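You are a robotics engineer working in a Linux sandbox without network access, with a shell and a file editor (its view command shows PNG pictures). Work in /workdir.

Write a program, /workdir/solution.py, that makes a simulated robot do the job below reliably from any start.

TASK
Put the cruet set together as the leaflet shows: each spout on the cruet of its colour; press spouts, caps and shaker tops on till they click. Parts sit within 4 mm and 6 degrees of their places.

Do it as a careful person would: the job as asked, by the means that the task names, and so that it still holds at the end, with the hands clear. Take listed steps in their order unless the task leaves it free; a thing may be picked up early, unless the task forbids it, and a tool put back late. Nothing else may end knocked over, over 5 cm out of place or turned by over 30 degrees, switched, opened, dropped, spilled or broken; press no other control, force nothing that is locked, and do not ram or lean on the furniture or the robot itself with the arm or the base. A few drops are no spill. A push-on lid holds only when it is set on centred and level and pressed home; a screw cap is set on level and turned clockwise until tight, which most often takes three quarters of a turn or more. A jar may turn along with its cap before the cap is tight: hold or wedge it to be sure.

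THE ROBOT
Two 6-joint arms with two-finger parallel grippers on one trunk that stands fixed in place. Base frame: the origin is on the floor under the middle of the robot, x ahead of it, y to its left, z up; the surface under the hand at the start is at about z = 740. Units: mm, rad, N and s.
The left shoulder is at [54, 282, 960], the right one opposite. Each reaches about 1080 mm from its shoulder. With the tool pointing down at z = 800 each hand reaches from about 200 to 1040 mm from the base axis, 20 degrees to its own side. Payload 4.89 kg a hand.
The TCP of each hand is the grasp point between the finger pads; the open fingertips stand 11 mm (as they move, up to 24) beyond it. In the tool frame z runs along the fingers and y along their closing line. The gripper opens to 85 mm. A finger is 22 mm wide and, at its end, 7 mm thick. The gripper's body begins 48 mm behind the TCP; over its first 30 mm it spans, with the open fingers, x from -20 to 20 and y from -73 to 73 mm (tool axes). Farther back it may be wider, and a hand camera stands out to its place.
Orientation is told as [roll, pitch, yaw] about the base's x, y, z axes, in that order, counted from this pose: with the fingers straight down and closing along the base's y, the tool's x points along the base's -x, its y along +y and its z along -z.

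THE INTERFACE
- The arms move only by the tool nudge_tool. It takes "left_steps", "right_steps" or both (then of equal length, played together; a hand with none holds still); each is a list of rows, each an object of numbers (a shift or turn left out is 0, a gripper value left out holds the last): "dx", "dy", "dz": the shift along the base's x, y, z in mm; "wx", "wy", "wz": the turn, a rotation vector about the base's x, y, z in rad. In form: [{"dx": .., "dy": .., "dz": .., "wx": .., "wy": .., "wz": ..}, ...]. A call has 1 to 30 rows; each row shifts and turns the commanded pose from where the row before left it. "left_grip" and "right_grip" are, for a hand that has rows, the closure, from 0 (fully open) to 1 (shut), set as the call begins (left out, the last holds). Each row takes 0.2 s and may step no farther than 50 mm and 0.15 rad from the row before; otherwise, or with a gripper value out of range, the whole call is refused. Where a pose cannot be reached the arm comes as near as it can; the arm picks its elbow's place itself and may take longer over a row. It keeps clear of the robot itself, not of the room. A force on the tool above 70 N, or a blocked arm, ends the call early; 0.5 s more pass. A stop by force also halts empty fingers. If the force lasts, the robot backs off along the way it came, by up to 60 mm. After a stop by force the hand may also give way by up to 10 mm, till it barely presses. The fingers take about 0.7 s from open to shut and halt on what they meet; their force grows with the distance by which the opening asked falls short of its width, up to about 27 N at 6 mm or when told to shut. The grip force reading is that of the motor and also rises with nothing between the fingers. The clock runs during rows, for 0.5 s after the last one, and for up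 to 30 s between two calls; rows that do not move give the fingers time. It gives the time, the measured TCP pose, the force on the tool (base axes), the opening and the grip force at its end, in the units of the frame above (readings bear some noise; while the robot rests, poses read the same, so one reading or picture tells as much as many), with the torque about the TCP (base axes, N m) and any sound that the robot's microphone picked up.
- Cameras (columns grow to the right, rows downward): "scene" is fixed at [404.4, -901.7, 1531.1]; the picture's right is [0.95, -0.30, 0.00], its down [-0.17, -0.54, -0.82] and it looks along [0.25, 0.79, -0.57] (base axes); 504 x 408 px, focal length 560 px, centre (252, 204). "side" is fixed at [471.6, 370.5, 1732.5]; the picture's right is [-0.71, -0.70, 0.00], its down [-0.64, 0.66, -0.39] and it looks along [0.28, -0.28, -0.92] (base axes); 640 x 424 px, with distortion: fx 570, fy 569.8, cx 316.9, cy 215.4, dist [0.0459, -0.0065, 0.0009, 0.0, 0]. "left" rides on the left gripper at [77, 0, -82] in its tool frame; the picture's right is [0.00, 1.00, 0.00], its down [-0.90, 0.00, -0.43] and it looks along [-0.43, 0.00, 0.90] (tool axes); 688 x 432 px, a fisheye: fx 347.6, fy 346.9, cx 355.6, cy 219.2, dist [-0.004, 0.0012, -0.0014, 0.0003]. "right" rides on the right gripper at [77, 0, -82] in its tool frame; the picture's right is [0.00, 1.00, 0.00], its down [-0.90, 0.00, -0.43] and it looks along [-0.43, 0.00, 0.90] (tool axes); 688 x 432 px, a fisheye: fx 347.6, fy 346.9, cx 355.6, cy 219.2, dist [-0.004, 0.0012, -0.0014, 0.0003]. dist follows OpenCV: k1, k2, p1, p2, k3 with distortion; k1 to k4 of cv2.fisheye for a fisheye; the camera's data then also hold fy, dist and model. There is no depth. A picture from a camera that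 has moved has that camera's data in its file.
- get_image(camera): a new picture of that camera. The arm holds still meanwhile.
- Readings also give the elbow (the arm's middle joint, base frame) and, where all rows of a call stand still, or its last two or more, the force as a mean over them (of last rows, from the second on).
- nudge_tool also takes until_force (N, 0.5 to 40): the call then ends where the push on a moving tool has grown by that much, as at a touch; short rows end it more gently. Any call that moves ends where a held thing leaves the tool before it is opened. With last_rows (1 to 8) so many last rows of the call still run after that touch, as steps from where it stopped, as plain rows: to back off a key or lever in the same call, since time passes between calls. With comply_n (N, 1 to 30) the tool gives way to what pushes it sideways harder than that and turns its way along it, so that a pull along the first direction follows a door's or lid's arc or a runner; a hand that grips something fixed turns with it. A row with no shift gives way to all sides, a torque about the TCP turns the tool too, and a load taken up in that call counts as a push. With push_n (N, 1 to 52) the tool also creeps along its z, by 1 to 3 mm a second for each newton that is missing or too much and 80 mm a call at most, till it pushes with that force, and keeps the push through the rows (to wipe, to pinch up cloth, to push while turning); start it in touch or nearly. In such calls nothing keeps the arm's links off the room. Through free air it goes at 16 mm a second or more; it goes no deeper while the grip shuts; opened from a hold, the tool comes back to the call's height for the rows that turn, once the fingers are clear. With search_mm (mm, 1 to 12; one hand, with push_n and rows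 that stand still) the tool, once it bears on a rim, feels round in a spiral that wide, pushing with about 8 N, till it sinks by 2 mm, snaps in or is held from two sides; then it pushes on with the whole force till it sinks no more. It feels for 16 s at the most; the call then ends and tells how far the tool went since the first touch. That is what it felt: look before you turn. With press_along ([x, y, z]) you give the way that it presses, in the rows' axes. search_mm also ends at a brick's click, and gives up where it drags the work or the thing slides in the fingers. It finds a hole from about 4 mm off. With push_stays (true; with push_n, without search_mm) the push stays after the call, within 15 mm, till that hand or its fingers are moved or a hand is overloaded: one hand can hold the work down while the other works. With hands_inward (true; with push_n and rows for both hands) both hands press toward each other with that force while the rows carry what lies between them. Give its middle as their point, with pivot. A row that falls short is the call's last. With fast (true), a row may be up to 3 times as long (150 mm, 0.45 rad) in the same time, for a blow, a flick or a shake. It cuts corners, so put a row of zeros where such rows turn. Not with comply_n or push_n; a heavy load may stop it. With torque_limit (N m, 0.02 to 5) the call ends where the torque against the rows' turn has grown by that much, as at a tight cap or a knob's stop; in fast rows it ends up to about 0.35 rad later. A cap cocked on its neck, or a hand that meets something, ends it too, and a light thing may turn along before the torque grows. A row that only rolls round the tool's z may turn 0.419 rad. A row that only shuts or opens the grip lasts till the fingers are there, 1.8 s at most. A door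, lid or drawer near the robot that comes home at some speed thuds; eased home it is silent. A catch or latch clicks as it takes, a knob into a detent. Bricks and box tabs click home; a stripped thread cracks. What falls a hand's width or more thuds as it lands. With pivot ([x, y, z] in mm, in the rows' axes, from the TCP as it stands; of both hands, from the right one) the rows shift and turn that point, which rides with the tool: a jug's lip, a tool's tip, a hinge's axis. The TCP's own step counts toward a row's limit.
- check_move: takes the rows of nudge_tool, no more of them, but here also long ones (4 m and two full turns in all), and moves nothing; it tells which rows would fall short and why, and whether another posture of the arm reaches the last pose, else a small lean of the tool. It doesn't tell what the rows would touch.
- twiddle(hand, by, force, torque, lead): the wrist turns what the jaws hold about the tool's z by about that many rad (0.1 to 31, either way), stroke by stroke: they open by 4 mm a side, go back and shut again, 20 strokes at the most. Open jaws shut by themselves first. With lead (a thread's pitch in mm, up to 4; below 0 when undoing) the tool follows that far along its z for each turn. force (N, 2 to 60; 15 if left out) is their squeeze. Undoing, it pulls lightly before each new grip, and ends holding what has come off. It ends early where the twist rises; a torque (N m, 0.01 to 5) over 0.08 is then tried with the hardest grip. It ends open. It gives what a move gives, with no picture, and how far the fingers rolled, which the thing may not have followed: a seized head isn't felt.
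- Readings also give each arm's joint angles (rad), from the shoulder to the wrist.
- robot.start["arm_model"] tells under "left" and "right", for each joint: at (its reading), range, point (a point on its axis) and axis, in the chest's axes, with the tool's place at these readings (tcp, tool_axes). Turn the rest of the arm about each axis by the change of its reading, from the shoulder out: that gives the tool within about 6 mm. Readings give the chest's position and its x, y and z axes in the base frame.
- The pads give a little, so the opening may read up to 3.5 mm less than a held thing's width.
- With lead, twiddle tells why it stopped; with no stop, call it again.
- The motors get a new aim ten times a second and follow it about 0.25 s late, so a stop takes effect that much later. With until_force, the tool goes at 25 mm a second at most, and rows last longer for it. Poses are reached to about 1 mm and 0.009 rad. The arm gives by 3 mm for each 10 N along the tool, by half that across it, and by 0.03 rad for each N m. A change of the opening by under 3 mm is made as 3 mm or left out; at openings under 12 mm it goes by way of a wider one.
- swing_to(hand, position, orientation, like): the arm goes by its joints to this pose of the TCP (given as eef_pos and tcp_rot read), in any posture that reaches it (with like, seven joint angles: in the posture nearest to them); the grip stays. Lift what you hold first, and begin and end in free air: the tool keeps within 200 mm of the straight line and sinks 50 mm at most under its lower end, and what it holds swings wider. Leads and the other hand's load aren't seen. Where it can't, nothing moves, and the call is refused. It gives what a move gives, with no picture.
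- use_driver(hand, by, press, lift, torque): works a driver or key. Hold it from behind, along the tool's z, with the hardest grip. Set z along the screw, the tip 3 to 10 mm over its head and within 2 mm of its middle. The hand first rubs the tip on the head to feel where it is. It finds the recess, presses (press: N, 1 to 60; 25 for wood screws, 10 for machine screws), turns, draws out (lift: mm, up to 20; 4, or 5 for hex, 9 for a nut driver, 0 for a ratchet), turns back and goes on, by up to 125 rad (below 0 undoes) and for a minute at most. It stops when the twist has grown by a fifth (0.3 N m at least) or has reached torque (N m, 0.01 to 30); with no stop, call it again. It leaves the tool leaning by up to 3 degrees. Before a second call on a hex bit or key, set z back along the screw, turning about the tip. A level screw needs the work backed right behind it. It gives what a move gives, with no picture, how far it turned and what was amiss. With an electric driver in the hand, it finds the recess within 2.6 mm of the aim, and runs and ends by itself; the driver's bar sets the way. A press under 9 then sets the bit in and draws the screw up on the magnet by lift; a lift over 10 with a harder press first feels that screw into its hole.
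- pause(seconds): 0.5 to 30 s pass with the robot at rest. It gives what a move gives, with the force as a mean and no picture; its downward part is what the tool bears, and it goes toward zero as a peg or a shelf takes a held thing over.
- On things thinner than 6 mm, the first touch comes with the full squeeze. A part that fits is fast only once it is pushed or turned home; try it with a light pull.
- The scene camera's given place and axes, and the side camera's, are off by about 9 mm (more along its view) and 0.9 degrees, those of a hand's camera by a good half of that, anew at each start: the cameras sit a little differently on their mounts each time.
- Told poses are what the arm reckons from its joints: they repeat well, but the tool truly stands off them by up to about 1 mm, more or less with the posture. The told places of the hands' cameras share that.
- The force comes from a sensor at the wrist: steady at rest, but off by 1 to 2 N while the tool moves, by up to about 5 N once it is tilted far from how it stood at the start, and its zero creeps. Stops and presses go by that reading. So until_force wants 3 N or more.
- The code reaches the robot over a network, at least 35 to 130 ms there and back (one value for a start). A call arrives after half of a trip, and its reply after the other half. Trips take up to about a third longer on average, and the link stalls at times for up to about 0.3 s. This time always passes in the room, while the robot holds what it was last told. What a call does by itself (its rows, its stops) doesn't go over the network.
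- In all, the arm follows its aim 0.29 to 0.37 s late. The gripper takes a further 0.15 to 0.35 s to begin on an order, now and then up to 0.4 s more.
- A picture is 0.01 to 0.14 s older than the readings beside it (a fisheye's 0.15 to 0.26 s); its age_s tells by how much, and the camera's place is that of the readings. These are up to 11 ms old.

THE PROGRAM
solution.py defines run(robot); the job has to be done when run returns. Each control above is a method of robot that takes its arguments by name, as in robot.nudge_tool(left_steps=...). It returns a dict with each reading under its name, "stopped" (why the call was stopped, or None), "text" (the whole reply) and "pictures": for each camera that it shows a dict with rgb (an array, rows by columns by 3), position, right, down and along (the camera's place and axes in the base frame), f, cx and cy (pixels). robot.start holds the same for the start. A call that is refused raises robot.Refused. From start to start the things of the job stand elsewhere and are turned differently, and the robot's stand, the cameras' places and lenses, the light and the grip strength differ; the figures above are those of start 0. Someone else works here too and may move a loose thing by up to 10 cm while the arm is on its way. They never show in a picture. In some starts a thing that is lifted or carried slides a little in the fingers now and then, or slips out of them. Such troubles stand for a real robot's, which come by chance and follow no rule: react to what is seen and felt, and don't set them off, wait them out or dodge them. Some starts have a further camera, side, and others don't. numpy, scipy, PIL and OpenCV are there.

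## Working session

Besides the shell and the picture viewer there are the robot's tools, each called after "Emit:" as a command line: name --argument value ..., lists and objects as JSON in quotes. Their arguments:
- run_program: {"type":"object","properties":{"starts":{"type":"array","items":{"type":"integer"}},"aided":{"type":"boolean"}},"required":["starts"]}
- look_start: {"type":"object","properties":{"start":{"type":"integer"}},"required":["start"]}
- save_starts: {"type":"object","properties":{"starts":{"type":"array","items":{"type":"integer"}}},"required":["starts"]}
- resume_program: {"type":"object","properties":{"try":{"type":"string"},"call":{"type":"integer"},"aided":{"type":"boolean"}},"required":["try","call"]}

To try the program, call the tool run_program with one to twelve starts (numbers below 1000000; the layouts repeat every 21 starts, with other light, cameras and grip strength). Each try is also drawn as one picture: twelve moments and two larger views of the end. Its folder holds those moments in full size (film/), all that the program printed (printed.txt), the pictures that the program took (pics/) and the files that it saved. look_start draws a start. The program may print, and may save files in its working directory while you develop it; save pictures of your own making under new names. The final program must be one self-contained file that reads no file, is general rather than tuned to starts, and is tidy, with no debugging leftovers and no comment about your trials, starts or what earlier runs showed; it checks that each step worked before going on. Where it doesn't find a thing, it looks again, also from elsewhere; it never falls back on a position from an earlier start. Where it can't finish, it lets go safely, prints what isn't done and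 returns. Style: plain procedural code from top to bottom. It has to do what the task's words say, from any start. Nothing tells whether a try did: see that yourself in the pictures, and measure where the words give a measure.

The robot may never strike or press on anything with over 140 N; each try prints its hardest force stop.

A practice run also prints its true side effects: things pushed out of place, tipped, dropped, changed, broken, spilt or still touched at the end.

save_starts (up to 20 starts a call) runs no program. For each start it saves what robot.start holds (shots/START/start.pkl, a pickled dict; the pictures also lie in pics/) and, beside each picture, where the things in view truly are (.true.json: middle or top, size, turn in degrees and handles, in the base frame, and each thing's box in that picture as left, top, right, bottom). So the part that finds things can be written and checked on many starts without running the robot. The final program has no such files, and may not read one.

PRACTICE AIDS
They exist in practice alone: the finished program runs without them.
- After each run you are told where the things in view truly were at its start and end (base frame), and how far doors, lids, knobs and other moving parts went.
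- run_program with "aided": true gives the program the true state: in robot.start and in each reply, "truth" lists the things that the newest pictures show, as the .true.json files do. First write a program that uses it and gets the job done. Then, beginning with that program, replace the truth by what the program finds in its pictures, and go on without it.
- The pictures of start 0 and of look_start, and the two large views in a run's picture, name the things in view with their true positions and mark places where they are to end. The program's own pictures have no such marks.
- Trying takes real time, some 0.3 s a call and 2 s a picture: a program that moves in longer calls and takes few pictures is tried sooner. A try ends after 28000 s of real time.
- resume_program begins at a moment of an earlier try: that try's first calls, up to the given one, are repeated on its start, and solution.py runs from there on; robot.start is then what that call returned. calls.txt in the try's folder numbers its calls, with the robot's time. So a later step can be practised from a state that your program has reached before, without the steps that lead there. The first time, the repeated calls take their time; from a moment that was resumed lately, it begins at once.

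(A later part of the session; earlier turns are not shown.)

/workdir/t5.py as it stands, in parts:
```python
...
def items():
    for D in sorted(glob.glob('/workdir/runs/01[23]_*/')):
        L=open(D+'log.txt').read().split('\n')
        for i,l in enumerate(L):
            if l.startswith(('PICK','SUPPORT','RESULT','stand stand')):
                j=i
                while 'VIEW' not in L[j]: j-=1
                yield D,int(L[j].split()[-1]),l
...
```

View /workdir/v/end044.png

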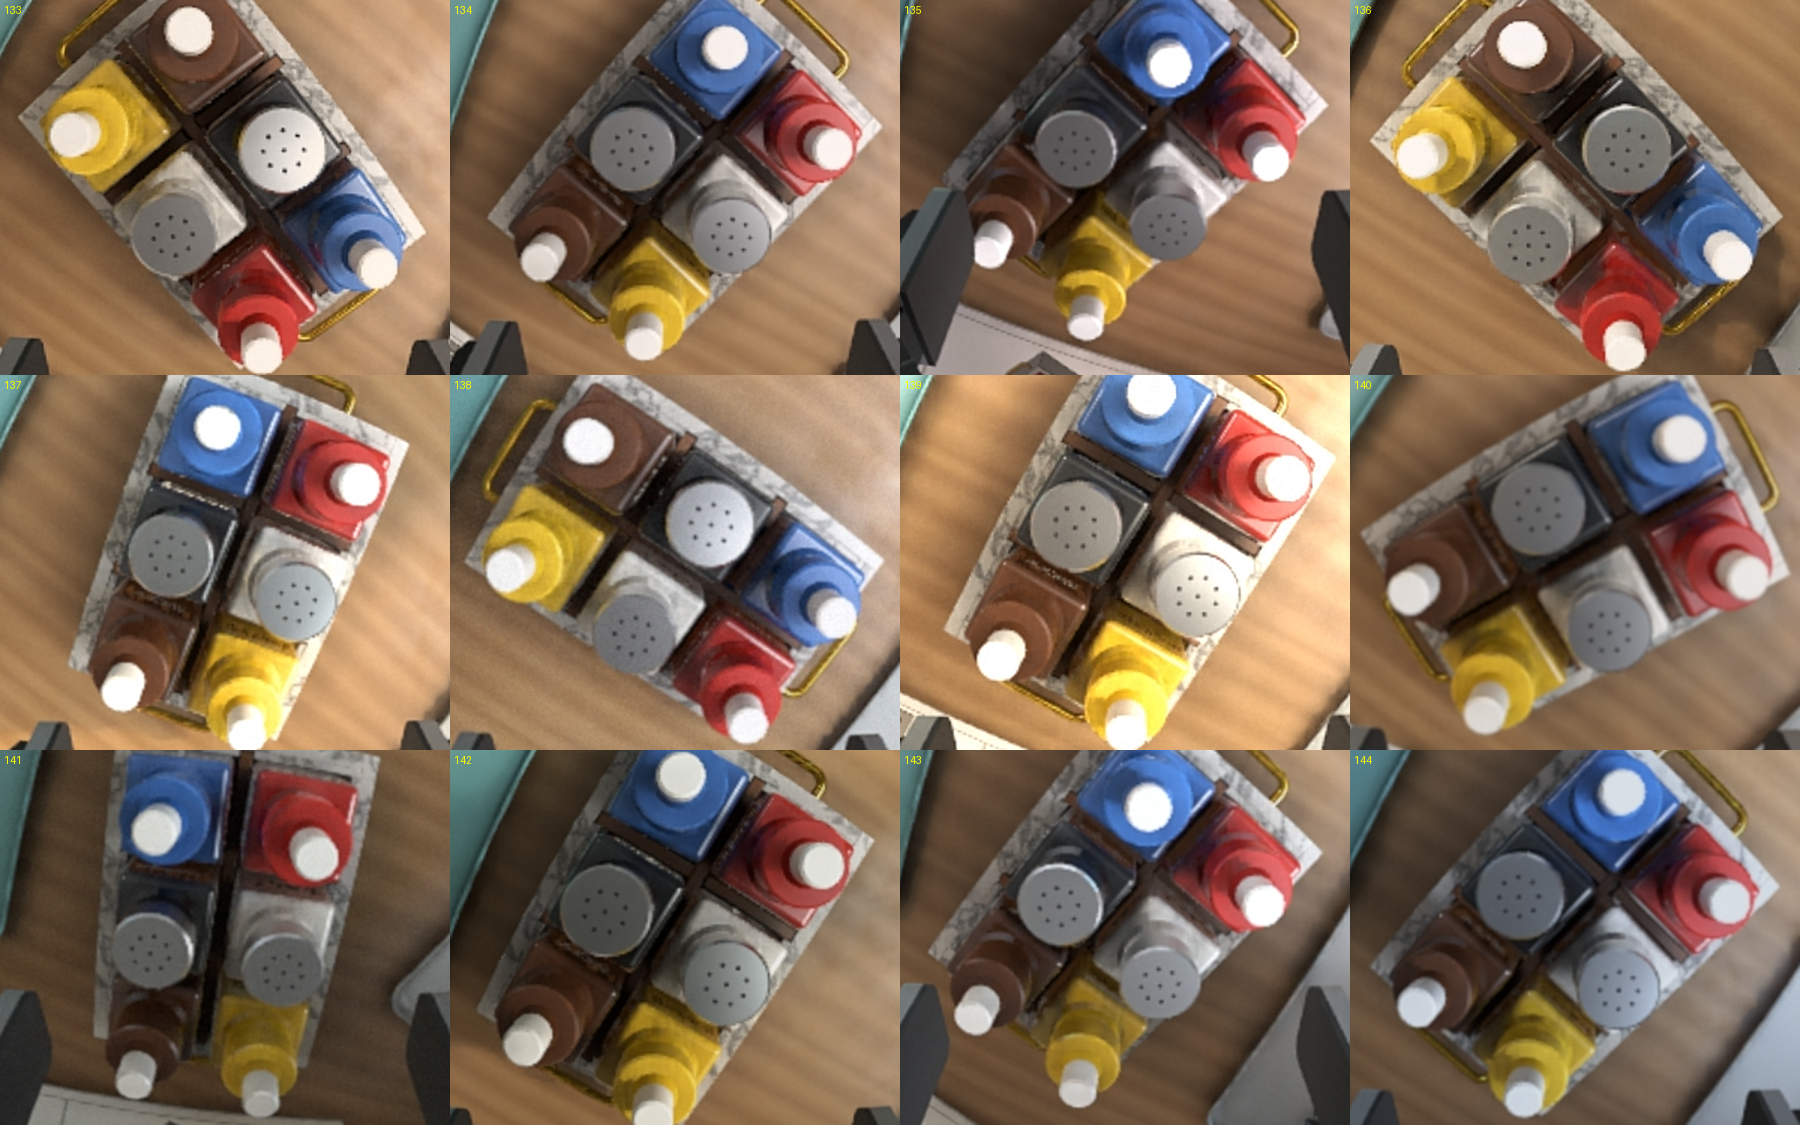

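```bash
cd /workdir && grep -n "CELL\|SLOT" solution.py | head; cat > t46.py <<'E'
import numpy as np
# stand, then short, short, long, brown, blue, yellow, red, salt, pepper as (x, y, turn)
R={
133:[(805,136,-151),(781,122,118),(830,149,-62),(804,136,-152),(742,133,-153),(840,187,-62),(770,85,-152),(868,138,-151),(819,111,-151),(792,160,-151)],
134:[(800,58,121),(814,34,-149),(785,82,-149),(799,58,-59),(806,-4,-149),(747,90,-148),(853,25,-62),(795,120,-149),(824,73,-149),(776,44,-149)],
135:[(824,-20,-64),(836,-45,-154),(812,6,-154),(824,-20,115),(823,-82,-154),(775,19,-154),(874,-58,-65),(825,43,-155),(850,-8,-65),(799,-32,-154)],
136:[(733,73,-152),(708,60,118),(757,86,118),(733,74,-152),(670,72,-61),(769,125,-152),(697,23,-62),(795,75,-148),(747,48,117),(720,98,-152)],
137:[(778,175,-30),(802,161,-120),(754,190,-120),(777,176,-30),(814,123,-120),(717,178,61),(841,171,-120),(744,227,-120),(792,200,59),(765,151,-120)],
138:[(764,96,-139),(743,78,131),(785,114,131),(765,96,-139),(703,81,-140),(789,154,131),(740,38,-140),(825,111,-140),(783,74,-139),(746,116,131)],
139:[(548,509,175),(575,507,-95),(519,512,-95),(547,510,175),(601,477,-95),(489,486,-94),(607,533,-5),(494,542,-95),(550,537,-5),(546,482,-96)],
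140:[(486,563,-24),(512,551,-114),(461,574,-115),(487,563,155),(525,516,-114),(424,562,-24),(549,565,156),(448,611,-25),(498,588,-24),(475,537,-23)],
141:[(787,-67,146),(810,-83,-125),(764,-51,-124),(787,-67,146),(818,-122,-125),(725,-60,-123),(850,-76,-124),(757,-12,-125),(804,-44,-125),(772,-91,145)],
142:[(756,72,132),(774,51,-138),(737,93,-138),(756,72,132),(772,11,-141),(698,95,-136),(814,48,-139),(740,132,-138),(777,90,-138),(736,54,41)],
143:[(832,31,-58),(847,8,-147),(817,55,-148),(832,31,122),(838,-31,-148),(779,63,-147),(886,-2,-57),(826,94,-58),(856,45,-148),(809,16,-148)],
144:[(761,98,-59),(775,73,-149),(747,122,-149),(761,97,-59),(765,35,-147),(708,131,-148),(814,64,-59),(757,160,-149),(785,112,-150),(737,83,-149)]}
for s,r in R.items():
    x,y,t=r[0]; a=np.radians(t); M=np.array([[np.cos(a),np.sin(a)],[-np.sin(a),np.cos(a)]])
    P=np.array([M@(np.array(p[:2])-(x,y)) for p in r[1:]])
    if P[3,0]>0: P=-P
    G=np.array([(np.sign(P[0,0])*28,0),(np.sign(P[1,0])*28,0),(0,0),(-56,28),(56,28),(-56,-28),(56,-28),(0,-28),(0,28)])
    print(s,'mm',np.linalg.norm(P-G,axis=1).max().round(1),'deg',max(abs((p[2]-t+45)%90-45) for p in r[1:]))
E
python3 t46.py
```

```text
13:CELLS = {'brown': (-56, 28), 'black': (0, 28), 'blue': (56, 28),
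19:         + [dict(name=f'{c} bottle', shape='bottle', colour=c, on='stand', foot=(*CELLS[c], 12)) for c in SHAKERS]
21:         + [dict(name=f'{c} bottle', shape='bottle', colour=c, on='stand', foot=(*CELLS[c], 12)) for c in CRUETS]
133 mm 1.0 deg 2
134 mm 1.6 deg 3
135 mm 1.2 deg 1
136 mm 1.1 deg 4
137 mm 1.7 deg 1
138 mm 1.2 deg 1
139 mm 1.4 deg 1
140 mm 1.9 deg 1
141 mm 1.4 deg 1
142 mm 1.2 deg 3
143 mm 0.9 deg 1
144 mm 1.1 deg 2
```

Emit:
run_program --starts '[145,146,147,148,149,150,151,152,153,154,155,156]'

```text
start 145: the program ran to its end; ended at 606 s after 382 calls; force stops 0; side effects: none; picture: runs/045_start145/film.png
truly, at the start (base frame, mm): marble cruet stand middle [785.0, 122.0, 763.0], turned 114.0 degrees; short divider middle [1009.0, 289.0, 761.0], turned -146.0 degrees; short divider middle [1040.0, 244.0, 761.0], turned -146.0 degrees; long divider middle [1071.0, 199.0, 761.0], turned -146.0 degrees; brown soy cruet middle [706.0, -106.0, 788.0], turned -135.0 degrees; blue vinegar cruet middle [649.0, -162.0, 788.0], turned -135.0 degrees; yellow patis cruet middle [593.0, -219.0, 788.0], turned -135.0 degrees; red ketchup cruet middle [649.0, -49.0, 788.0], turned -135.0 degrees; square salt shaker middle [593.0, -106.0, 788.0], turned -135.0 degrees; square pepper shaker middle [518.0, -148.0, 788.0], turned -89.0 degrees; brown cruet spout middle [498.0, -52.0, 760.0], turned -135.0 degrees; white spout cap middle [1010.0, 421.0, 752.0], turned -146.0 degrees; blue cruet spout middle [580.0, 30.0, 760.0], turned -135.0 degrees; white spout cap middle [969.0, 392.0, 752.0], turned -146.0 degrees; yellow cruet spout middle [457.0, -93.0, 760.0], turned -135.0 degrees; white spout cap middle [927.0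, 364.0, 752.0], turned -146.0 degrees
truly, at the end (base frame, mm): marble cruet stand middle [785.0, 122.0, 763.0], turned 114.0 degrees; short divider middle [796.0, 97.0, 769.0], turned -156.0 degrees; short divider middle [774.0, 148.0, 769.0], turned -156.0 degrees; long divider middle [785.0, 123.0, 769.0], turned -66.0 degrees; brown soy cruet middle [783.0, 60.0, 796.0], turned -157.0 degrees; blue vinegar cruet middle [738.0, 161.0, 796.0], turned -66.0 degrees; yellow patis cruet middle [834.0, 82.0, 796.0], turned -67.0 degrees; red ketchup cruet middle [789.0, 185.0, 796.0], turned -157.0 degrees; square salt shaker middle [811.0, 133.0, 796.0], turned -156.0 degrees; square pepper shaker middle [760.0, 110.0, 796.0], turned -65.0 degrees; brown cruet spout middle [783.0, 60.0, 844.0], turned -112.0 degrees; white spout cap middle [789.0, 185.0, 858.0], turned -128.0 degrees; blue cruet spout middle [738.0, 161.0, 844.0], turned -112.0 degrees; white spout cap middle [834.0, 82.0, 858.0], turned -167.0 degrees; yellow cruet spout middle [834.0, 82.0, 844.0], turned -96.0 degrees; white spout cap middle [738.0, 161.0, 858.0], turned -154.0 degrees
The cruet set is put together.

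start 146: the program ran to its end; ended at 585 s after 345 calls; force stops 0; side effects: none; picture: runs/045_start146/film.png
truly, at the start (base frame, mm): marble cruet stand middle [505.0, 526.0, 763.0], turned 177.0 degrees; short divider middle [466.0, 822.0, 761.0], turned -97.0 degrees; short divider middle [521.0, 815.0, 761.0], turned -97.0 degrees; long divider middle [575.0, 809.0, 761.0], turned -97.0 degrees; brown soy cruet middle [563.0, 313.0, 788.0], turned -94.0 degrees; blue vinegar cruet middle [557.0, 233.0, 788.0], turned -94.0 degrees; yellow patis cruet middle [551.0, 153.0, 788.0], turned -94.0 degrees; red ketchup cruet middle [483.0, 319.0, 788.0], turned -94.0 degrees; square salt shaker middle [490.0, 219.0, 788.0], turned 173.0 degrees; square pepper shaker middle [472.0, 159.0, 788.0], turned -94.0 degrees; brown cruet spout middle [329.0, 202.0, 760.0], turned 51.0 degrees; white spout cap middle [368.0, 909.0, 752.0], turned -97.0 degrees; blue cruet spout middle [379.0, 333.0, 760.0], turned -94.0 degrees; white spout cap middle [362.0, 859.0, 752.0], turned -97.0 degrees; yellow cruet spout middle [402.0, 147.0, 760.0], turned 137.0 degrees; white spout cap middle [356.0, 810.0, 752.0], turned -97.0 degrees
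truly, at the end (base frame, mm): marble cruet stand middle [505.0, 526.0, 763.0], turned 177.0 degrees; short divider middle [534.0, 525.0, 769.0], turned -93.0 degrees; short divider middle [478.0, 528.0, 769.0], turned -93.0 degrees; long divider middle [505.0, 527.0, 769.0], turned 177.0 degrees; brown soy cruet middle [560.0, 494.0, 796.0], turned -93.0 degrees; blue vinegar cruet middle [447.0, 501.0, 796.0], turned -92.0 degrees; yellow patis cruet middle [563.0, 552.0, 796.0], turned -3.0 degrees; red ketchup cruet middle [453.0, 557.0, 796.0], turned -93.0 degrees; square salt shaker middle [507.0, 555.0, 796.0], turned 177.0 degrees; square pepper shaker middle [504.0, 499.0, 796.0], turned -4.0 degrees; brown cruet spout middle [560.0, 494.0, 844.0], turned 94.0 degrees; white spout cap middle [453.0, 557.0, 858.0], turned -130.0 degrees; blue cruet spout middle [447.0, 501.0, 844.0], turned -66.0 degrees; white spout cap middle [563.0, 552.0, 858.0], turned -144.0 degrees; yellow cruet spout middle [563.0, 552.0, 844.0], turned 179.0 degrees; white spout cap middle [447.0, 501.0, 858.0], turned -129.0 degrees
The cruet set is put together.

start 147: the program ran to its end; ended at 579 s after 374 calls; force stops 0; side effects: none; picture: runs/045_start147/film.png
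truly, at the start (base frame, mm): marble cruet stand middle [794.0, 96.0, 763.0], turned 143.0 degrees; short divider middle [974.0, 265.0, 761.0], turned -129.0 degrees; short divider middle [1017.0, 231.0, 761.0], turned -129.0 degrees; long divider middle [1060.0, 196.0, 761.0], turned -129.0 degrees; brown soy cruet middle [726.0, -127.0, 788.0], turned -136.0 degrees; blue vinegar cruet middle [669.0, -183.0, 788.0], turned -136.0 degrees; yellow patis cruet middle [605.0, -245.0, 788.0], turned 180.0 degrees; red ketchup cruet middle [670.0, -70.0, 788.0], turned -136.0 degrees; square salt shaker middle [613.0, -126.0, 788.0], turned -136.0 degrees; square pepper shaker middle [556.0, -181.0, 788.0], turned -136.0 degrees; brown cruet spout middle [474.0, -72.0, 760.0], turned -27.0 degrees; white spout cap middle [936.0, 391.0, 752.0], turned -129.0 degrees; blue cruet spout middle [602.0, 10.0, 760.0], turned -136.0 degrees; white spout cap middle [905.0, 352.0, 752.0], turned -129.0 degrees; yellow cruet spout middle [491.0, -139.0, 760.0], turned 55.0 degrees; white spout cap middle [874.0, 313.0, 752.0], turned -129.0 degrees
truly, at the end (base frame, mm): marble cruet stand middle [794.0, 96.0, 763.0], turned 143.0 degrees; short divider middle [817.0, 80.0, 769.0], turned -127.0 degrees; short divider middle [772.0, 114.0, 769.0], turned -127.0 degrees; long divider middle [795.0, 96.0, 769.0], turned -38.0 degrees; brown soy cruet middle [822.0, 41.0, 796.0], turned -128.0 degrees; blue vinegar cruet middle [734.0, 108.0, 796.0], turned -126.0 degrees; yellow patis cruet middle [856.0, 84.0, 796.0], turned -127.0 degrees; red ketchup cruet middle [767.0, 152.0, 796.0], turned -127.0 degrees; square salt shaker middle [812.0, 118.0, 796.0], turned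 -128.0 degrees; square pepper shaker middle [778.0, 75.0, 796.0], turned -128.0 degrees; brown cruet spout middle [822.0, 41.0, 844.0], turned -6.0 degrees; white spout cap middle [767.0, 152.0, 858.0], turned -150.0 degrees; blue cruet spout middle [734.0, 108.0, 844.0], turned -127.0 degrees; white spout cap middle [856.0, 84.0, 858.0], turned -150.0 degrees; yellow cruet spout middle [856.0, 84.0, 844.0], turned 48.0 degrees; white spout cap middle [734.0, 108.0, 858.0], turned -150.0 degrees
The cruet set is put together.

start 148: the program ran to its end; ended at 560 s after 337 calls; force stops 0; side effects: none; picture: runs/045_start148/film.png
truly, at the start (base frame, mm): marble cruet stand middle [443.0, 574.0, 763.0], turned -137.0 degrees; short divider middle [475.0, 875.0, 761.0], turned -97.0 degrees; short divider middle [530.0, 868.0, 761.0], turned -97.0 degrees; long divider middle [584.0, 861.0, 761.0], turned -97.0 degrees; brown soy cruet middle [511.0, 378.0, 788.0], turned -85.0 degrees; blue vinegar cruet middle [535.0, 311.0, 788.0], turned 102.0 degrees; yellow patis cruet middle [539.0, 211.0, 788.0], turned 121.0 degrees; red ketchup cruet middle [432.0, 371.0, 788.0], turned -85.0 degrees; square salt shaker middle [439.0, 291.0, 788.0], turned -85.0 degrees; square pepper shaker middle [409.0, 214.0, 788.0], turned 123.0 degrees; brown cruet spout middle [337.0, 252.0, 760.0], turned -85.0 degrees; white spout cap middle [378.0, 964.0, 752.0], turned -97.0 degrees; blue cruet spout middle [326.0, 368.0, 760.0], turned -85.0 degrees; white spout cap middle [371.0, 914.0, 752.0], turned -97.0 degrees; yellow cruet spout middle [342.0, 195.0, 760.0], turned -85.0 degrees; white spout cap middle [365.0, 865.0, 752.0], turned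 -97.0 degrees
truly, at the end (base frame, mm): marble cruet stand middle [443.0, 574.0, 763.0], turned -137.0 degrees; short divider middle [422.0, 555.0, 769.0], turned -47.0 degrees; short divider middle [463.0, 593.0, 769.0], turned -47.0 degrees; long divider middle [443.0, 574.0, 769.0], turned -137.0 degrees; brown soy cruet middle [383.0, 557.0, 796.0], turned -47.0 degrees; blue vinegar cruet middle [465.0, 632.0, 796.0], turned 133.0 degrees; yellow patis cruet middle [421.0, 516.0, 796.0], turned 133.0 degrees; red ketchup cruet middle [503.0, 592.0, 796.0], turned -47.0 degrees; square salt shaker middle [462.0, 554.0, 796.0], turned -47.0 degrees; square pepper shaker middle [424.0, 595.0, 796.0], turned -137.0 degrees; brown cruet spout middle [383.0, 557.0, 844.0], turned -29.0 degrees; white spout cap middle [503.0, 592.0, 858.0], turned -131.0 degrees; blue cruet spout middle [465.0, 632.0, 844.0], turned -56.0 degrees; white spout cap middle [421.0, 516.0, 858.0], turned -130.0 degrees; yellow cruet spout middle [421.0, 516.0, 844.0], turned -26.0 degrees; white spout cap middle [465.0, 632.0, 858.0], turned -114.0 degrees
The cruet set is put together.

start 149: the program ran to its end; ended at 626 s after 381 calls; force stops 0; side effects: none; picture: runs/045_start149/film.png
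truly, at the start (base frame, mm): marble cruet stand middle [713.0, 14.0, 763.0], turned 169.0 degrees; short divider middle [989.0, 215.0, 761.0], turned -134.0 degrees; short divider middle [1029.0, 176.0, 761.0], turned -134.0 degrees; long divider middle [1069.0, 138.0, 761.0], turned -134.0 degrees; brown soy cruet middle [676.0, -230.0, 788.0], turned -132.0 degrees; blue vinegar cruet middle [622.0, -289.0, 788.0], turned -132.0 degrees; yellow patis cruet middle [583.0, -341.0, 788.0], turned 51.0 degrees; red ketchup cruet middle [617.0, -176.0, 788.0], turned -132.0 degrees; square salt shaker middle [563.0, -235.0, 788.0], turned -132.0 degrees; square pepper shaker middle [509.0, -294.0, 788.0], turned -132.0 degrees; brown cruet spout middle [466.0, -185.0, 760.0], turned -132.0 degrees; white spout cap middle [963.0, 343.0, 752.0], turned -134.0 degrees; blue cruet spout middle [544.0, -100.0, 760.0], turned -132.0 degrees; white spout cap middle [929.0, 307.0, 752.0], turned -134.0 degrees; yellow cruet spout middle [406.0, -224.0, 760.0], turned -14.0 degrees; white spout cap middle [894.0, 271.0, 752.0], turned -134.0 degrees
truly, at the end (base frame, mm): marble cruet stand middle [713.0, 14.0, 763.0], turned 169.0 degrees; short divider middle [740.0, 9.0, 769.0], turned -101.0 degrees; short divider middle [685.0, 19.0, 769.0], turned -101.0 degrees; long divider middle [713.0, 14.0, 769.0], turned -11.0 degrees; brown soy cruet middle [763.0, -24.0, 796.0], turned -101.0 degrees; blue vinegar cruet middle [653.0, -2.0, 796.0], turned -100.0 degrees; yellow patis cruet middle [773.0, 32.0, 796.0], turned 79.0 degrees; red ketchup cruet middle [664.0, 53.0, 796.0], turned -101.0 degrees; square salt shaker middle [719.0, 41.0, 796.0], turned -101.0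 degrees; square pepper shaker middle [709.0, -14.0, 796.0], turned -101.0 degrees; brown cruet spout middle [763.0, -24.0, 844.0], turned -99.0 degrees; white spout cap middle [664.0, 53.0, 858.0], turned -161.0 degrees; blue cruet spout middle [653.0, -2.0, 844.0], turned -129.0 degrees; white spout cap middle [773.0, 32.0, 858.0], turned -162.0 degrees; yellow cruet spout middle [773.0, 32.0, 844.0], turned 4.0 degrees; white spout cap middle [653.0, -2.0, 858.0], turned -160.0 degrees
The cruet set is put together.

start 150: the program ran to its end; ended at 555 s after 341 calls; force stops 0; side effects: none; picture: runs/045_start150/film.png
truly, at the start (base frame, mm): marble cruet stand middle [448.0, 520.0, 763.0], turned -92.0 degrees; short divider middle [461.0, 810.0, 761.0], turned -101.0 degrees; short divider middle [515.0, 799.0, 761.0], turned -101.0 degrees; long divider middle [569.0, 789.0, 761.0], turned -101.0 degrees; brown soy cruet middle [532.0, 332.0, 788.0], turned -88.0 degrees; blue vinegar cruet middle [535.0, 252.0, 788.0], turned -88.0 degrees; yellow patis cruet middle [539.0, 172.0, 788.0], turned -88.0 degrees; red ketchup cruet middle [452.0, 329.0, 788.0], turned -88.0 degrees; square salt shaker middle [467.0, 245.0, 788.0], turned 89.0 degrees; square pepper shaker middle [459.0, 169.0, 788.0], turned -88.0 degrees; brown cruet spout middle [352.0, 215.0, 760.0], turned -88.0 degrees; white spout cap middle [368.0, 903.0, 752.0], turned -101.0 degrees; blue cruet spout middle [347.0, 331.0, 760.0], turned -88.0 degrees; white spout cap middle [359.0, 854.0, 752.0], turned -101.0 degrees; yellow cruet spout middle [397.0, 167.0, 760.0], turned -173.0 degrees; white spout cap middle [350.0, 805.0, 752.0], turned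 -101.0 degrees
truly, at the end (base frame, mm): marble cruet stand middle [448.0, 520.0, 763.0], turned -92.0 degrees; short divider middle [447.0, 492.0, 769.0], turned 178.0 degrees; short divider middle [449.0, 548.0, 769.0], turned 178.0 degrees; long divider middle [447.0, 520.0, 769.0], turned -92.0 degrees; brown soy cruet middle [417.0, 466.0, 796.0], turned -92.0 degrees; blue vinegar cruet middle [422.0, 577.0, 796.0], turned -3.0 degrees; yellow patis cruet middle [473.0, 462.0, 796.0], turned -92.0 degrees; red ketchup cruet middle [479.0, 575.0, 796.0], turned -92.0 degrees; square salt shaker middle [476.0, 519.0, 796.0], turned 88.0 degrees; square pepper shaker middle [419.0, 521.0, 796.0], turned -2.0 degrees; brown cruet spout middle [417.0, 466.0, 844.0], turned -45.0 degrees; white spout cap middle [479.0, 575.0, 858.0], turned -132.0 degrees; blue cruet spout middle [422.0, 577.0, 844.0], turned -62.0 degrees; white spout cap middle [473.0, 462.0, 858.0], turned -148.0 degrees; yellow cruet spout middle [473.0, 462.0, 844.0], turned -130.0 degrees; white spout cap middle [422.0, 577.0, 858.0], turned -133.0 degrees
The cruet set is put together.

start 151: the program ran to its end; ended at 580 s after 358 calls; force stops 0; side effects: none; picture: runs/045_start151/film.png
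truly, at the start (base frame, mm): marble cruet stand middle [430.0, 514.0, 763.0], turned -46.0 degrees; short divider middle [455.0, 825.0, 761.0], turned -78.0 degrees; short divider middle [509.0, 836.0, 761.0], turned -78.0 degrees; long divider middle [563.0, 848.0, 761.0], turned -78.0 degrees; brown soy cruet middle [540.0, 316.0, 788.0], turned -88.0 degrees; blue vinegar cruet middle [535.0, 222.0, 788.0], turned 165.0 degrees; yellow patis cruet middle [547.0, 156.0, 788.0], turned -88.0 degrees; red ketchup cruet middle [460.0, 312.0, 788.0], turned -88.0 degrees; square salt shaker middle [463.0, 232.0, 788.0], turned -88.0 degrees; square pepper shaker middle [467.0, 152.0, 788.0], turned -88.0 degrees; brown cruet spout middle [381.0, 204.0, 760.0], turned 86.0 degrees; white spout cap middle [334.0, 876.0, 752.0], turned -78.0 degrees; blue cruet spout middle [355.0, 315.0, 760.0], turned -88.0 degrees; white spout cap middle [345.0, 827.0, 752.0], turned -78.0 degrees; yellow cruet spout middle [362.0, 141.0, 760.0], turned -88.0 degrees; white spout cap middle [355.0, 778.0, 752.0], turned -78.0 degrees
truly, at the end (base frame, mm): marble cruet stand middle [430.0, 514.0, 763.0], turned -46.0 degrees; short divider middle [449.0, 494.0, 769.0], turned -136.0 degrees; short divider middle [410.0, 534.0, 769.0], turned -136.0 degrees; long divider middle [430.0, 514.0, 769.0], turned -46.0 degrees; brown soy cruet middle [450.0, 454.0, 796.0], turned -46.0 degrees; blue vinegar cruet middle [371.0, 535.0, 796.0], turned -135.0 degrees; yellow patis cruet middle [489.0, 493.0, 796.0], turned -46.0 degrees; red ketchup cruet middle [412.0, 573.0, 796.0], turned -47.0 degrees; square salt shaker middle [450.0, 533.0, 796.0], turned -46.0 degrees; square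 pepper shaker middle [410.0, 494.0, 796.0], turned -46.0 degrees; brown cruet spout middle [450.0, 454.0, 844.0], turned 131.0 degrees; white spout cap middle [412.0, 573.0, 858.0], turned -117.0 degrees; blue cruet spout middle [371.0, 535.0, 844.0], turned -57.0 degrees; white spout cap middle [489.0, 493.0, 858.0], turned -125.0 degrees; yellow cruet spout middle [489.0, 493.0, 844.0], turned -28.0 degrees; white spout cap middle [371.0, 535.0, 858.0], turned -135.0 degrees
The cruet set is put together.

start 152: the program ran to its end; ended at 602 s after 377 calls; force stops 0; side effects: none; picture: runs/045_start152/film.png
truly, at the start (base frame, mm): marble cruet stand middle [839.0, 172.0, 763.0], turned 164.0 degrees; short divider middle [1020.0, 394.0, 761.0], turned -133.0 degrees; short divider middle [1060.0, 357.0, 761.0], turned -133.0 degrees; long divider middle [1101.0, 320.0, 761.0], turned -133.0 degrees; brown soy cruet middle [739.0, -9.0, 788.0], turned -135.0 degrees; blue vinegar cruet middle [682.0, -65.0, 788.0], turned -135.0 degrees; yellow patis cruet middle [625.0, -121.0, 788.0], turned -135.0 degrees; red ketchup cruet middle [682.0, 48.0, 788.0], turned -135.0 degrees; square salt shaker middle [620.0, -17.0, 788.0], turned 51.0 degrees; square pepper shaker middle [569.0, -65.0, 788.0], turned -135.0 degrees; brown cruet spout middle [465.0, 28.0, 760.0], turned 128.0 degrees; white spout cap middle [992.0, 523.0, 752.0], turned -133.0 degrees; blue cruet spout middle [613.0, 127.0, 760.0], turned -135.0 degrees; white spout cap middle [958.0, 486.0, 752.0], turned -133.0 degrees; yellow cruet spout middle [516.0, -27.0, 760.0], turned 120.0 degrees; white spout cap middle [924.0, 449.0, 752.0], turned -133.0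 degrees
truly, at the end (base frame, mm): marble cruet stand middle [839.0, 172.0, 763.0], turned 164.0 degrees; short divider middle [865.0, 164.0, 769.0], turned -106.0 degrees; short divider middle [811.0, 180.0, 769.0], turned -106.0 degrees; long divider middle [838.0, 173.0, 769.0], turned -16.0 degrees; brown soy cruet middle [886.0, 130.0, 796.0], turned -106.0 degrees; blue vinegar cruet middle [778.0, 161.0, 796.0], turned -106.0 degrees; yellow patis cruet middle [900.0, 184.0, 796.0], turned -106.0 degrees; red ketchup cruet middle [793.0, 214.0, 796.0], turned -106.0 degrees; square salt shaker middle [847.0, 199.0, 796.0], turned 74.0 degrees; square pepper shaker middle [832.0, 145.0, 796.0], turned -106.0 degrees; brown cruet spout middle [886.0, 130.0, 844.0], turned 143.0 degrees; white spout cap middle [793.0, 214.0, 858.0], turned -149.0 degrees; blue cruet spout middle [778.0, 161.0, 844.0], turned -136.0 degrees; white spout cap middle [900.0, 184.0, 858.0], turned -124.0 degrees; yellow cruet spout middle [900.0, 184.0, 844.0], turned 149.0 degrees; white spout cap middle [778.0, 161.0, 858.0], turned -148.0 degrees
The cruet set is put together.

start 153: the program ran to its end; ended at 615 s after 380 calls; force stops 0; side effects: none; picture: runs/045_start153/film.png
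truly, at the start (base frame, mm): marble cruet stand middle [863.0, 18.0, 763.0], turned -137.0 degrees; short divider middle [1028.0, 252.0, 761.0], turned -138.0 degrees; short divider middle [1065.0, 212.0, 761.0], turned -138.0 degrees; long divider middle [1102.0, 171.0, 761.0], turned -138.0 degrees; brown soy cruet middle [757.0, -156.0, 788.0], turned -135.0 degrees; blue vinegar cruet middle [700.0, -212.0, 788.0], turned -135.0 degrees; yellow patis cruet middle [643.0, -269.0, 788.0], turned -135.0 degrees; red ketchup cruet middle [700.0, -99.0, 788.0], turned -135.0 degrees; square salt shaker middle [626.0, -114.0, 788.0], turned 134.0 degrees; square pepper shaker middle [587.0, -212.0, 788.0], turned -135.0 degrees; brown cruet spout middle [486.0, -105.0, 760.0], turned -170.0 degrees; white spout cap middle [1011.0, 383.0, 752.0], turned -138.0 degrees; blue cruet spout middle [631.0, -20.0, 760.0], turned -135.0 degrees; white spout cap middle [974.0, 349.0, 752.0], turned -138.0 degrees; yellow cruet spout middle [571.0, -49.0, 760.0], turned -56.0 degrees; white spout cap middle [937.0, 316.0, 752.0], turned -138.0 degrees
truly, at the end (base frame, mm): marble cruet stand middle [863.0, 18.0, 763.0], turned -137.0 degrees; short divider middle [842.0, -1.0, 769.0], turned 133.0 degrees; short divider middle [884.0, 37.0, 769.0], turned 133.0 degrees; long divider middle [863.0, 18.0, 769.0], turned -137.0 degrees; brown soy cruet middle [803.0, 1.0, 796.0], turned -138.0 degrees; blue vinegar cruet middle [885.0, 76.0, 796.0], turned -137.0 degrees; yellow patis cruet middle [841.0, -40.0, 796.0], turned -137.0 degrees; red ketchup cruet middle [923.0, 35.0, 796.0], turned -138.0 degrees; square salt shaker middle [882.0, -2.0, 796.0], turned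 132.0 degrees; square pepper shaker middle [844.0, 37.0, 796.0], turned -137.0 degrees; brown cruet spout middle [803.0, 1.0, 844.0], turned -128.0 degrees; white spout cap middle [923.0, 35.0, 858.0], turned -155.0 degrees; blue cruet spout middle [885.0, 76.0, 844.0], turned -121.0 degrees; white spout cap middle [841.0, -40.0, 858.0], turned -169.0 degrees; yellow cruet spout middle [841.0, -40.0, 844.0], turned -43.0 degrees; white spout cap middle [885.0, 76.0, 858.0], turned -154.0 degrees
The cruet set is put together.

start 154: the program ran to its end; ended at 576 s after 182 calls; force stops 1, the hardest at 70 N; side effects: none; picture: runs/045_start154/film.png
truly, at the start (base frame, mm): marble cruet stand middle [805.0, 136.0, 763.0], turned -151.0 degrees; short divider middle [1010.0, 379.0, 761.0], turned -125.0 degrees; short divider middle [1055.0, 348.0, 761.0], turned -125.0 degrees; long divider middle [1100.0, 316.0, 761.0], turned -125.0 degrees; brown soy cruet middle [700.0, -39.0, 788.0], turned -133.0 degrees; blue vinegar cruet middle [645.0, -97.0, 788.0], turned -133.0 degrees; yellow patis cruet middle [590.0, -156.0, 788.0], turned -133.0 degrees; red ketchup cruet middle [642.0, 16.0, 788.0], turned -133.0 degrees; square salt shaker middle [587.0, -42.0, 788.0], turned -133.0 degrees; square pepper shaker middle [532.0, -101.0, 788.0], turned -133.0 degrees; brown cruet spout middle [491.0, 8.0, 760.0], turned -133.0 degrees; white spout cap middle [964.0, 502.0, 752.0], turned -125.0 degrees; blue cruet spout middle [570.0, 93.0, 760.0], turned -133.0 degrees; white spout cap middle [936.0, 462.0, 752.0], turned -125.0 degrees; yellow cruet spout middle [472.0, -80.0, 760.0], turned 58.0 degrees; white spout cap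 middle [907.0, 421.0, 752.0], turned -125.0 degrees
truly, at the end (base frame, mm): marble cruet stand middle [805.0, 136.0, 763.0], turned -151.0 degrees; short divider middle [780.0, 123.0, 769.0], turned 119.0 degrees; short divider middle [1096.0, 216.0, 743.0], turned -125.0 degrees; long divider middle [1098.0, 314.0, 761.0], turned -125.0 degrees; brown soy cruet middle [700.0, -39.0, 788.0], turned -133.0 degrees; blue vinegar cruet middle [645.0, -97.0, 788.0], turned -133.0 degrees; yellow patis cruet middle [590.0, -156.0, 788.0], turned -133.0 degrees; red ketchup cruet middle [642.0, 16.0, 788.0], turned -133.0 degrees; square salt shaker middle [587.0, -42.0, 788.0], turned -133.0 degrees; square pepper shaker middle [532.0, -101.0, 788.0], turned -133.0 degrees; brown cruet spout middle [491.0, 8.0, 760.0], turned -133.0 degrees; white spout cap middle [968.0, 490.0, 752.0], turned -125.0 degrees; blue cruet spout middle [570.0, 93.0, 760.0], turned -133.0 degrees; white spout cap middle [939.0, 447.0, 752.0], turned -124.0 degrees; yellow cruet spout middle [472.0, -80.0, 760.0], turned 58.0 degrees; white spout cap middle [916.0, 401.0, 752.0], turned -123.0 degrees
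Not done: short divider 2, long divider, black bottle, white bottle, black shaker top, white shaker top, brown bottle, blue bottle, yellow bottle, red bottle, brown spout, blue spout, yellow spout, red spout, brown spout cap, blue spout cap, yellow spout cap, red spout cap.

start 155: the program ran to its end; ended at 594 s after 383 calls; force stops 0; side effects: none; picture: runs/045_start155/film.png
truly, at the start (base frame, mm): marble cruet stand middle [800.0, 58.0, 763.0], turned 121.0 degrees; short divider middle [1013.0, 295.0, 761.0], turned -140.0 degrees; short divider middle [1048.0, 252.0, 761.0], turned -140.0 degrees; long divider middle [1083.0, 210.0, 761.0], turned -140.0 degrees; brown soy cruet middle [705.0, -112.0, 788.0], turned -130.0 degrees; blue vinegar cruet middle [653.0, -173.0, 788.0], turned -130.0 degrees; yellow patis cruet middle [601.0, -234.0, 788.0], turned -130.0 degrees; red ketchup cruet middle [644.0, -60.0, 788.0], turned -130.0 degrees; square salt shaker middle [592.0, -121.0, 788.0], turned -130.0 degrees; square pepper shaker middle [540.0, -182.0, 788.0], turned -130.0 degrees; brown cruet spout middle [494.0, -75.0, 760.0], turned -130.0 degrees; white spout cap middle [1002.0, 426.0, 752.0], turned -140.0 degrees; blue cruet spout middle [569.0, 13.0, 760.0], turned -130.0 degrees; white spout cap middle [963.0, 394.0, 752.0], turned -140.0 degrees; yellow cruet spout middle [456.0, -119.0, 760.0], turned -130.0 degrees; white spout cap middle [925.0, 362.0, 752.0], turned -140.0 degrees
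truly, at the end (base frame, mm): marble cruet stand middle [800.0, 58.0, 763.0], turned 121.0 degrees; short divider middle [814.0, 34.0, 769.0], turned -149.0 degrees; short divider middle [785.0, 82.0, 769.0], turned -149.0 degrees; long divider middle [800.0, 58.0, 769.0], turned -59.0 degrees; brown soy cruet middle [805.0, -4.0, 796.0], turned -149.0 degrees; blue vinegar cruet middle [747.0, 90.0, 796.0], turned -147.0 degrees; yellow patis cruet middle [853.0, 24.0, 796.0], turned -58.0 degrees; red ketchup cruet middle [795.0, 120.0, 796.0], turned -149.0 degrees; square salt shaker middle [825.0, 72.0, 796.0], turned -149.0 degrees; square pepper shaker middle [777.0, 43.0, 796.0], turned -149.0 degrees; brown cruet spout middle [805.0, -4.0, 844.0], turned -144.0 degrees; white spout cap middle [795.0, 120.0, 858.0], turned -169.0 degrees; blue cruet spout middle [747.0, 90.0, 844.0], turned -148.0 degrees; white spout cap middle [853.0, 24.0, 858.0], turned -169.0 degrees; yellow cruet spout middle [853.0, 24.0, 844.0], turned -88.0 degrees; white spout cap middle [747.0, 90.0, 858.0], turned -152.0 degrees
The cruet set is put together.

start 156: the program ran to its end; ended at 646 s after 393 calls; force stops 0; side effects: none; picture: runs/045_start156/film.png
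truly, at the start (base frame, mm): marble cruet stand middle [824.0, -20.0, 763.0], turned -64.0 degrees; short divider middle [1023.0, 247.0, 761.0], turned -138.0 degrees; short divider middle [1060.0, 206.0, 761.0], turned -138.0 degrees; long divider middle [1097.0, 165.0, 761.0], turned -138.0 degrees; brown soy cruet middle [692.0, -171.0, 788.0], turned -131.0 degrees; blue vinegar cruet middle [639.0, -232.0, 788.0], turned -131.0 degrees; yellow patis cruet middle [587.0, -292.0, 788.0], turned -131.0 degrees; red ketchup cruet middle [631.0, -119.0, 788.0], turned -131.0 degrees; square salt shaker middle [579.0, -179.0, 788.0], turned -131.0 degrees; square pepper shaker middle [526.0, -240.0, 788.0], turned -131.0 degrees; brown cruet spout middle [480.0, -133.0, 760.0], turned -131.0 degrees; white spout cap middle [1006.0, 377.0, 752.0], turned -138.0 degrees; blue cruet spout middle [556.0, -45.0, 760.0], turned -131.0 degrees; white spout cap middle [969.0, 344.0, 752.0], turned -138.0 degrees; yellow cruet spout middle [426.0, -180.0, 760.0], turned -36.0 degrees; white spout cap middle [932.0, 310.0, 752.0], turned -138.0 degrees
truly, at the end (base frame, mm): marble cruet stand middle [824.0, -20.0, 763.0], turned -64.0 degrees; short divider middle [836.0, -45.0, 769.0], turned -154.0 degrees; short divider middle [812.0, 6.0, 769.0], turned -154.0 degrees; long divider middle [824.0, -20.0, 769.0], turned 116.0 degrees; brown soy cruet middle [823.0, -83.0, 796.0], turned -155.0 degrees; blue vinegar cruet middle [775.0, 18.0, 796.0], turned -155.0 degrees; yellow patis cruet middle [873.0, -59.0, 796.0], turned -154.0 degrees; red ketchup cruet middle [825.0, 43.0, 796.0], turned -64.0 degrees; square salt shaker middle [849.0, -8.0, 796.0],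 turned -65.0 degrees; square pepper shaker middle [799.0, -32.0, 796.0], turned -155.0 degrees; brown cruet spout middle [823.0, -83.0, 844.0], turned -135.0 degrees; white spout cap middle [825.0, 43.0, 858.0], turned -157.0 degrees; blue cruet spout middle [775.0, 18.0, 844.0], turned -151.0 degrees; white spout cap middle [873.0, -59.0, 858.0], turned -158.0 degrees; yellow cruet spout middle [873.0, -59.0, 844.0], turned -12.0 degrees; white spout cap middle [775.0, 18.0, 858.0], turned -158.0 degrees
The cruet set is put together.
```

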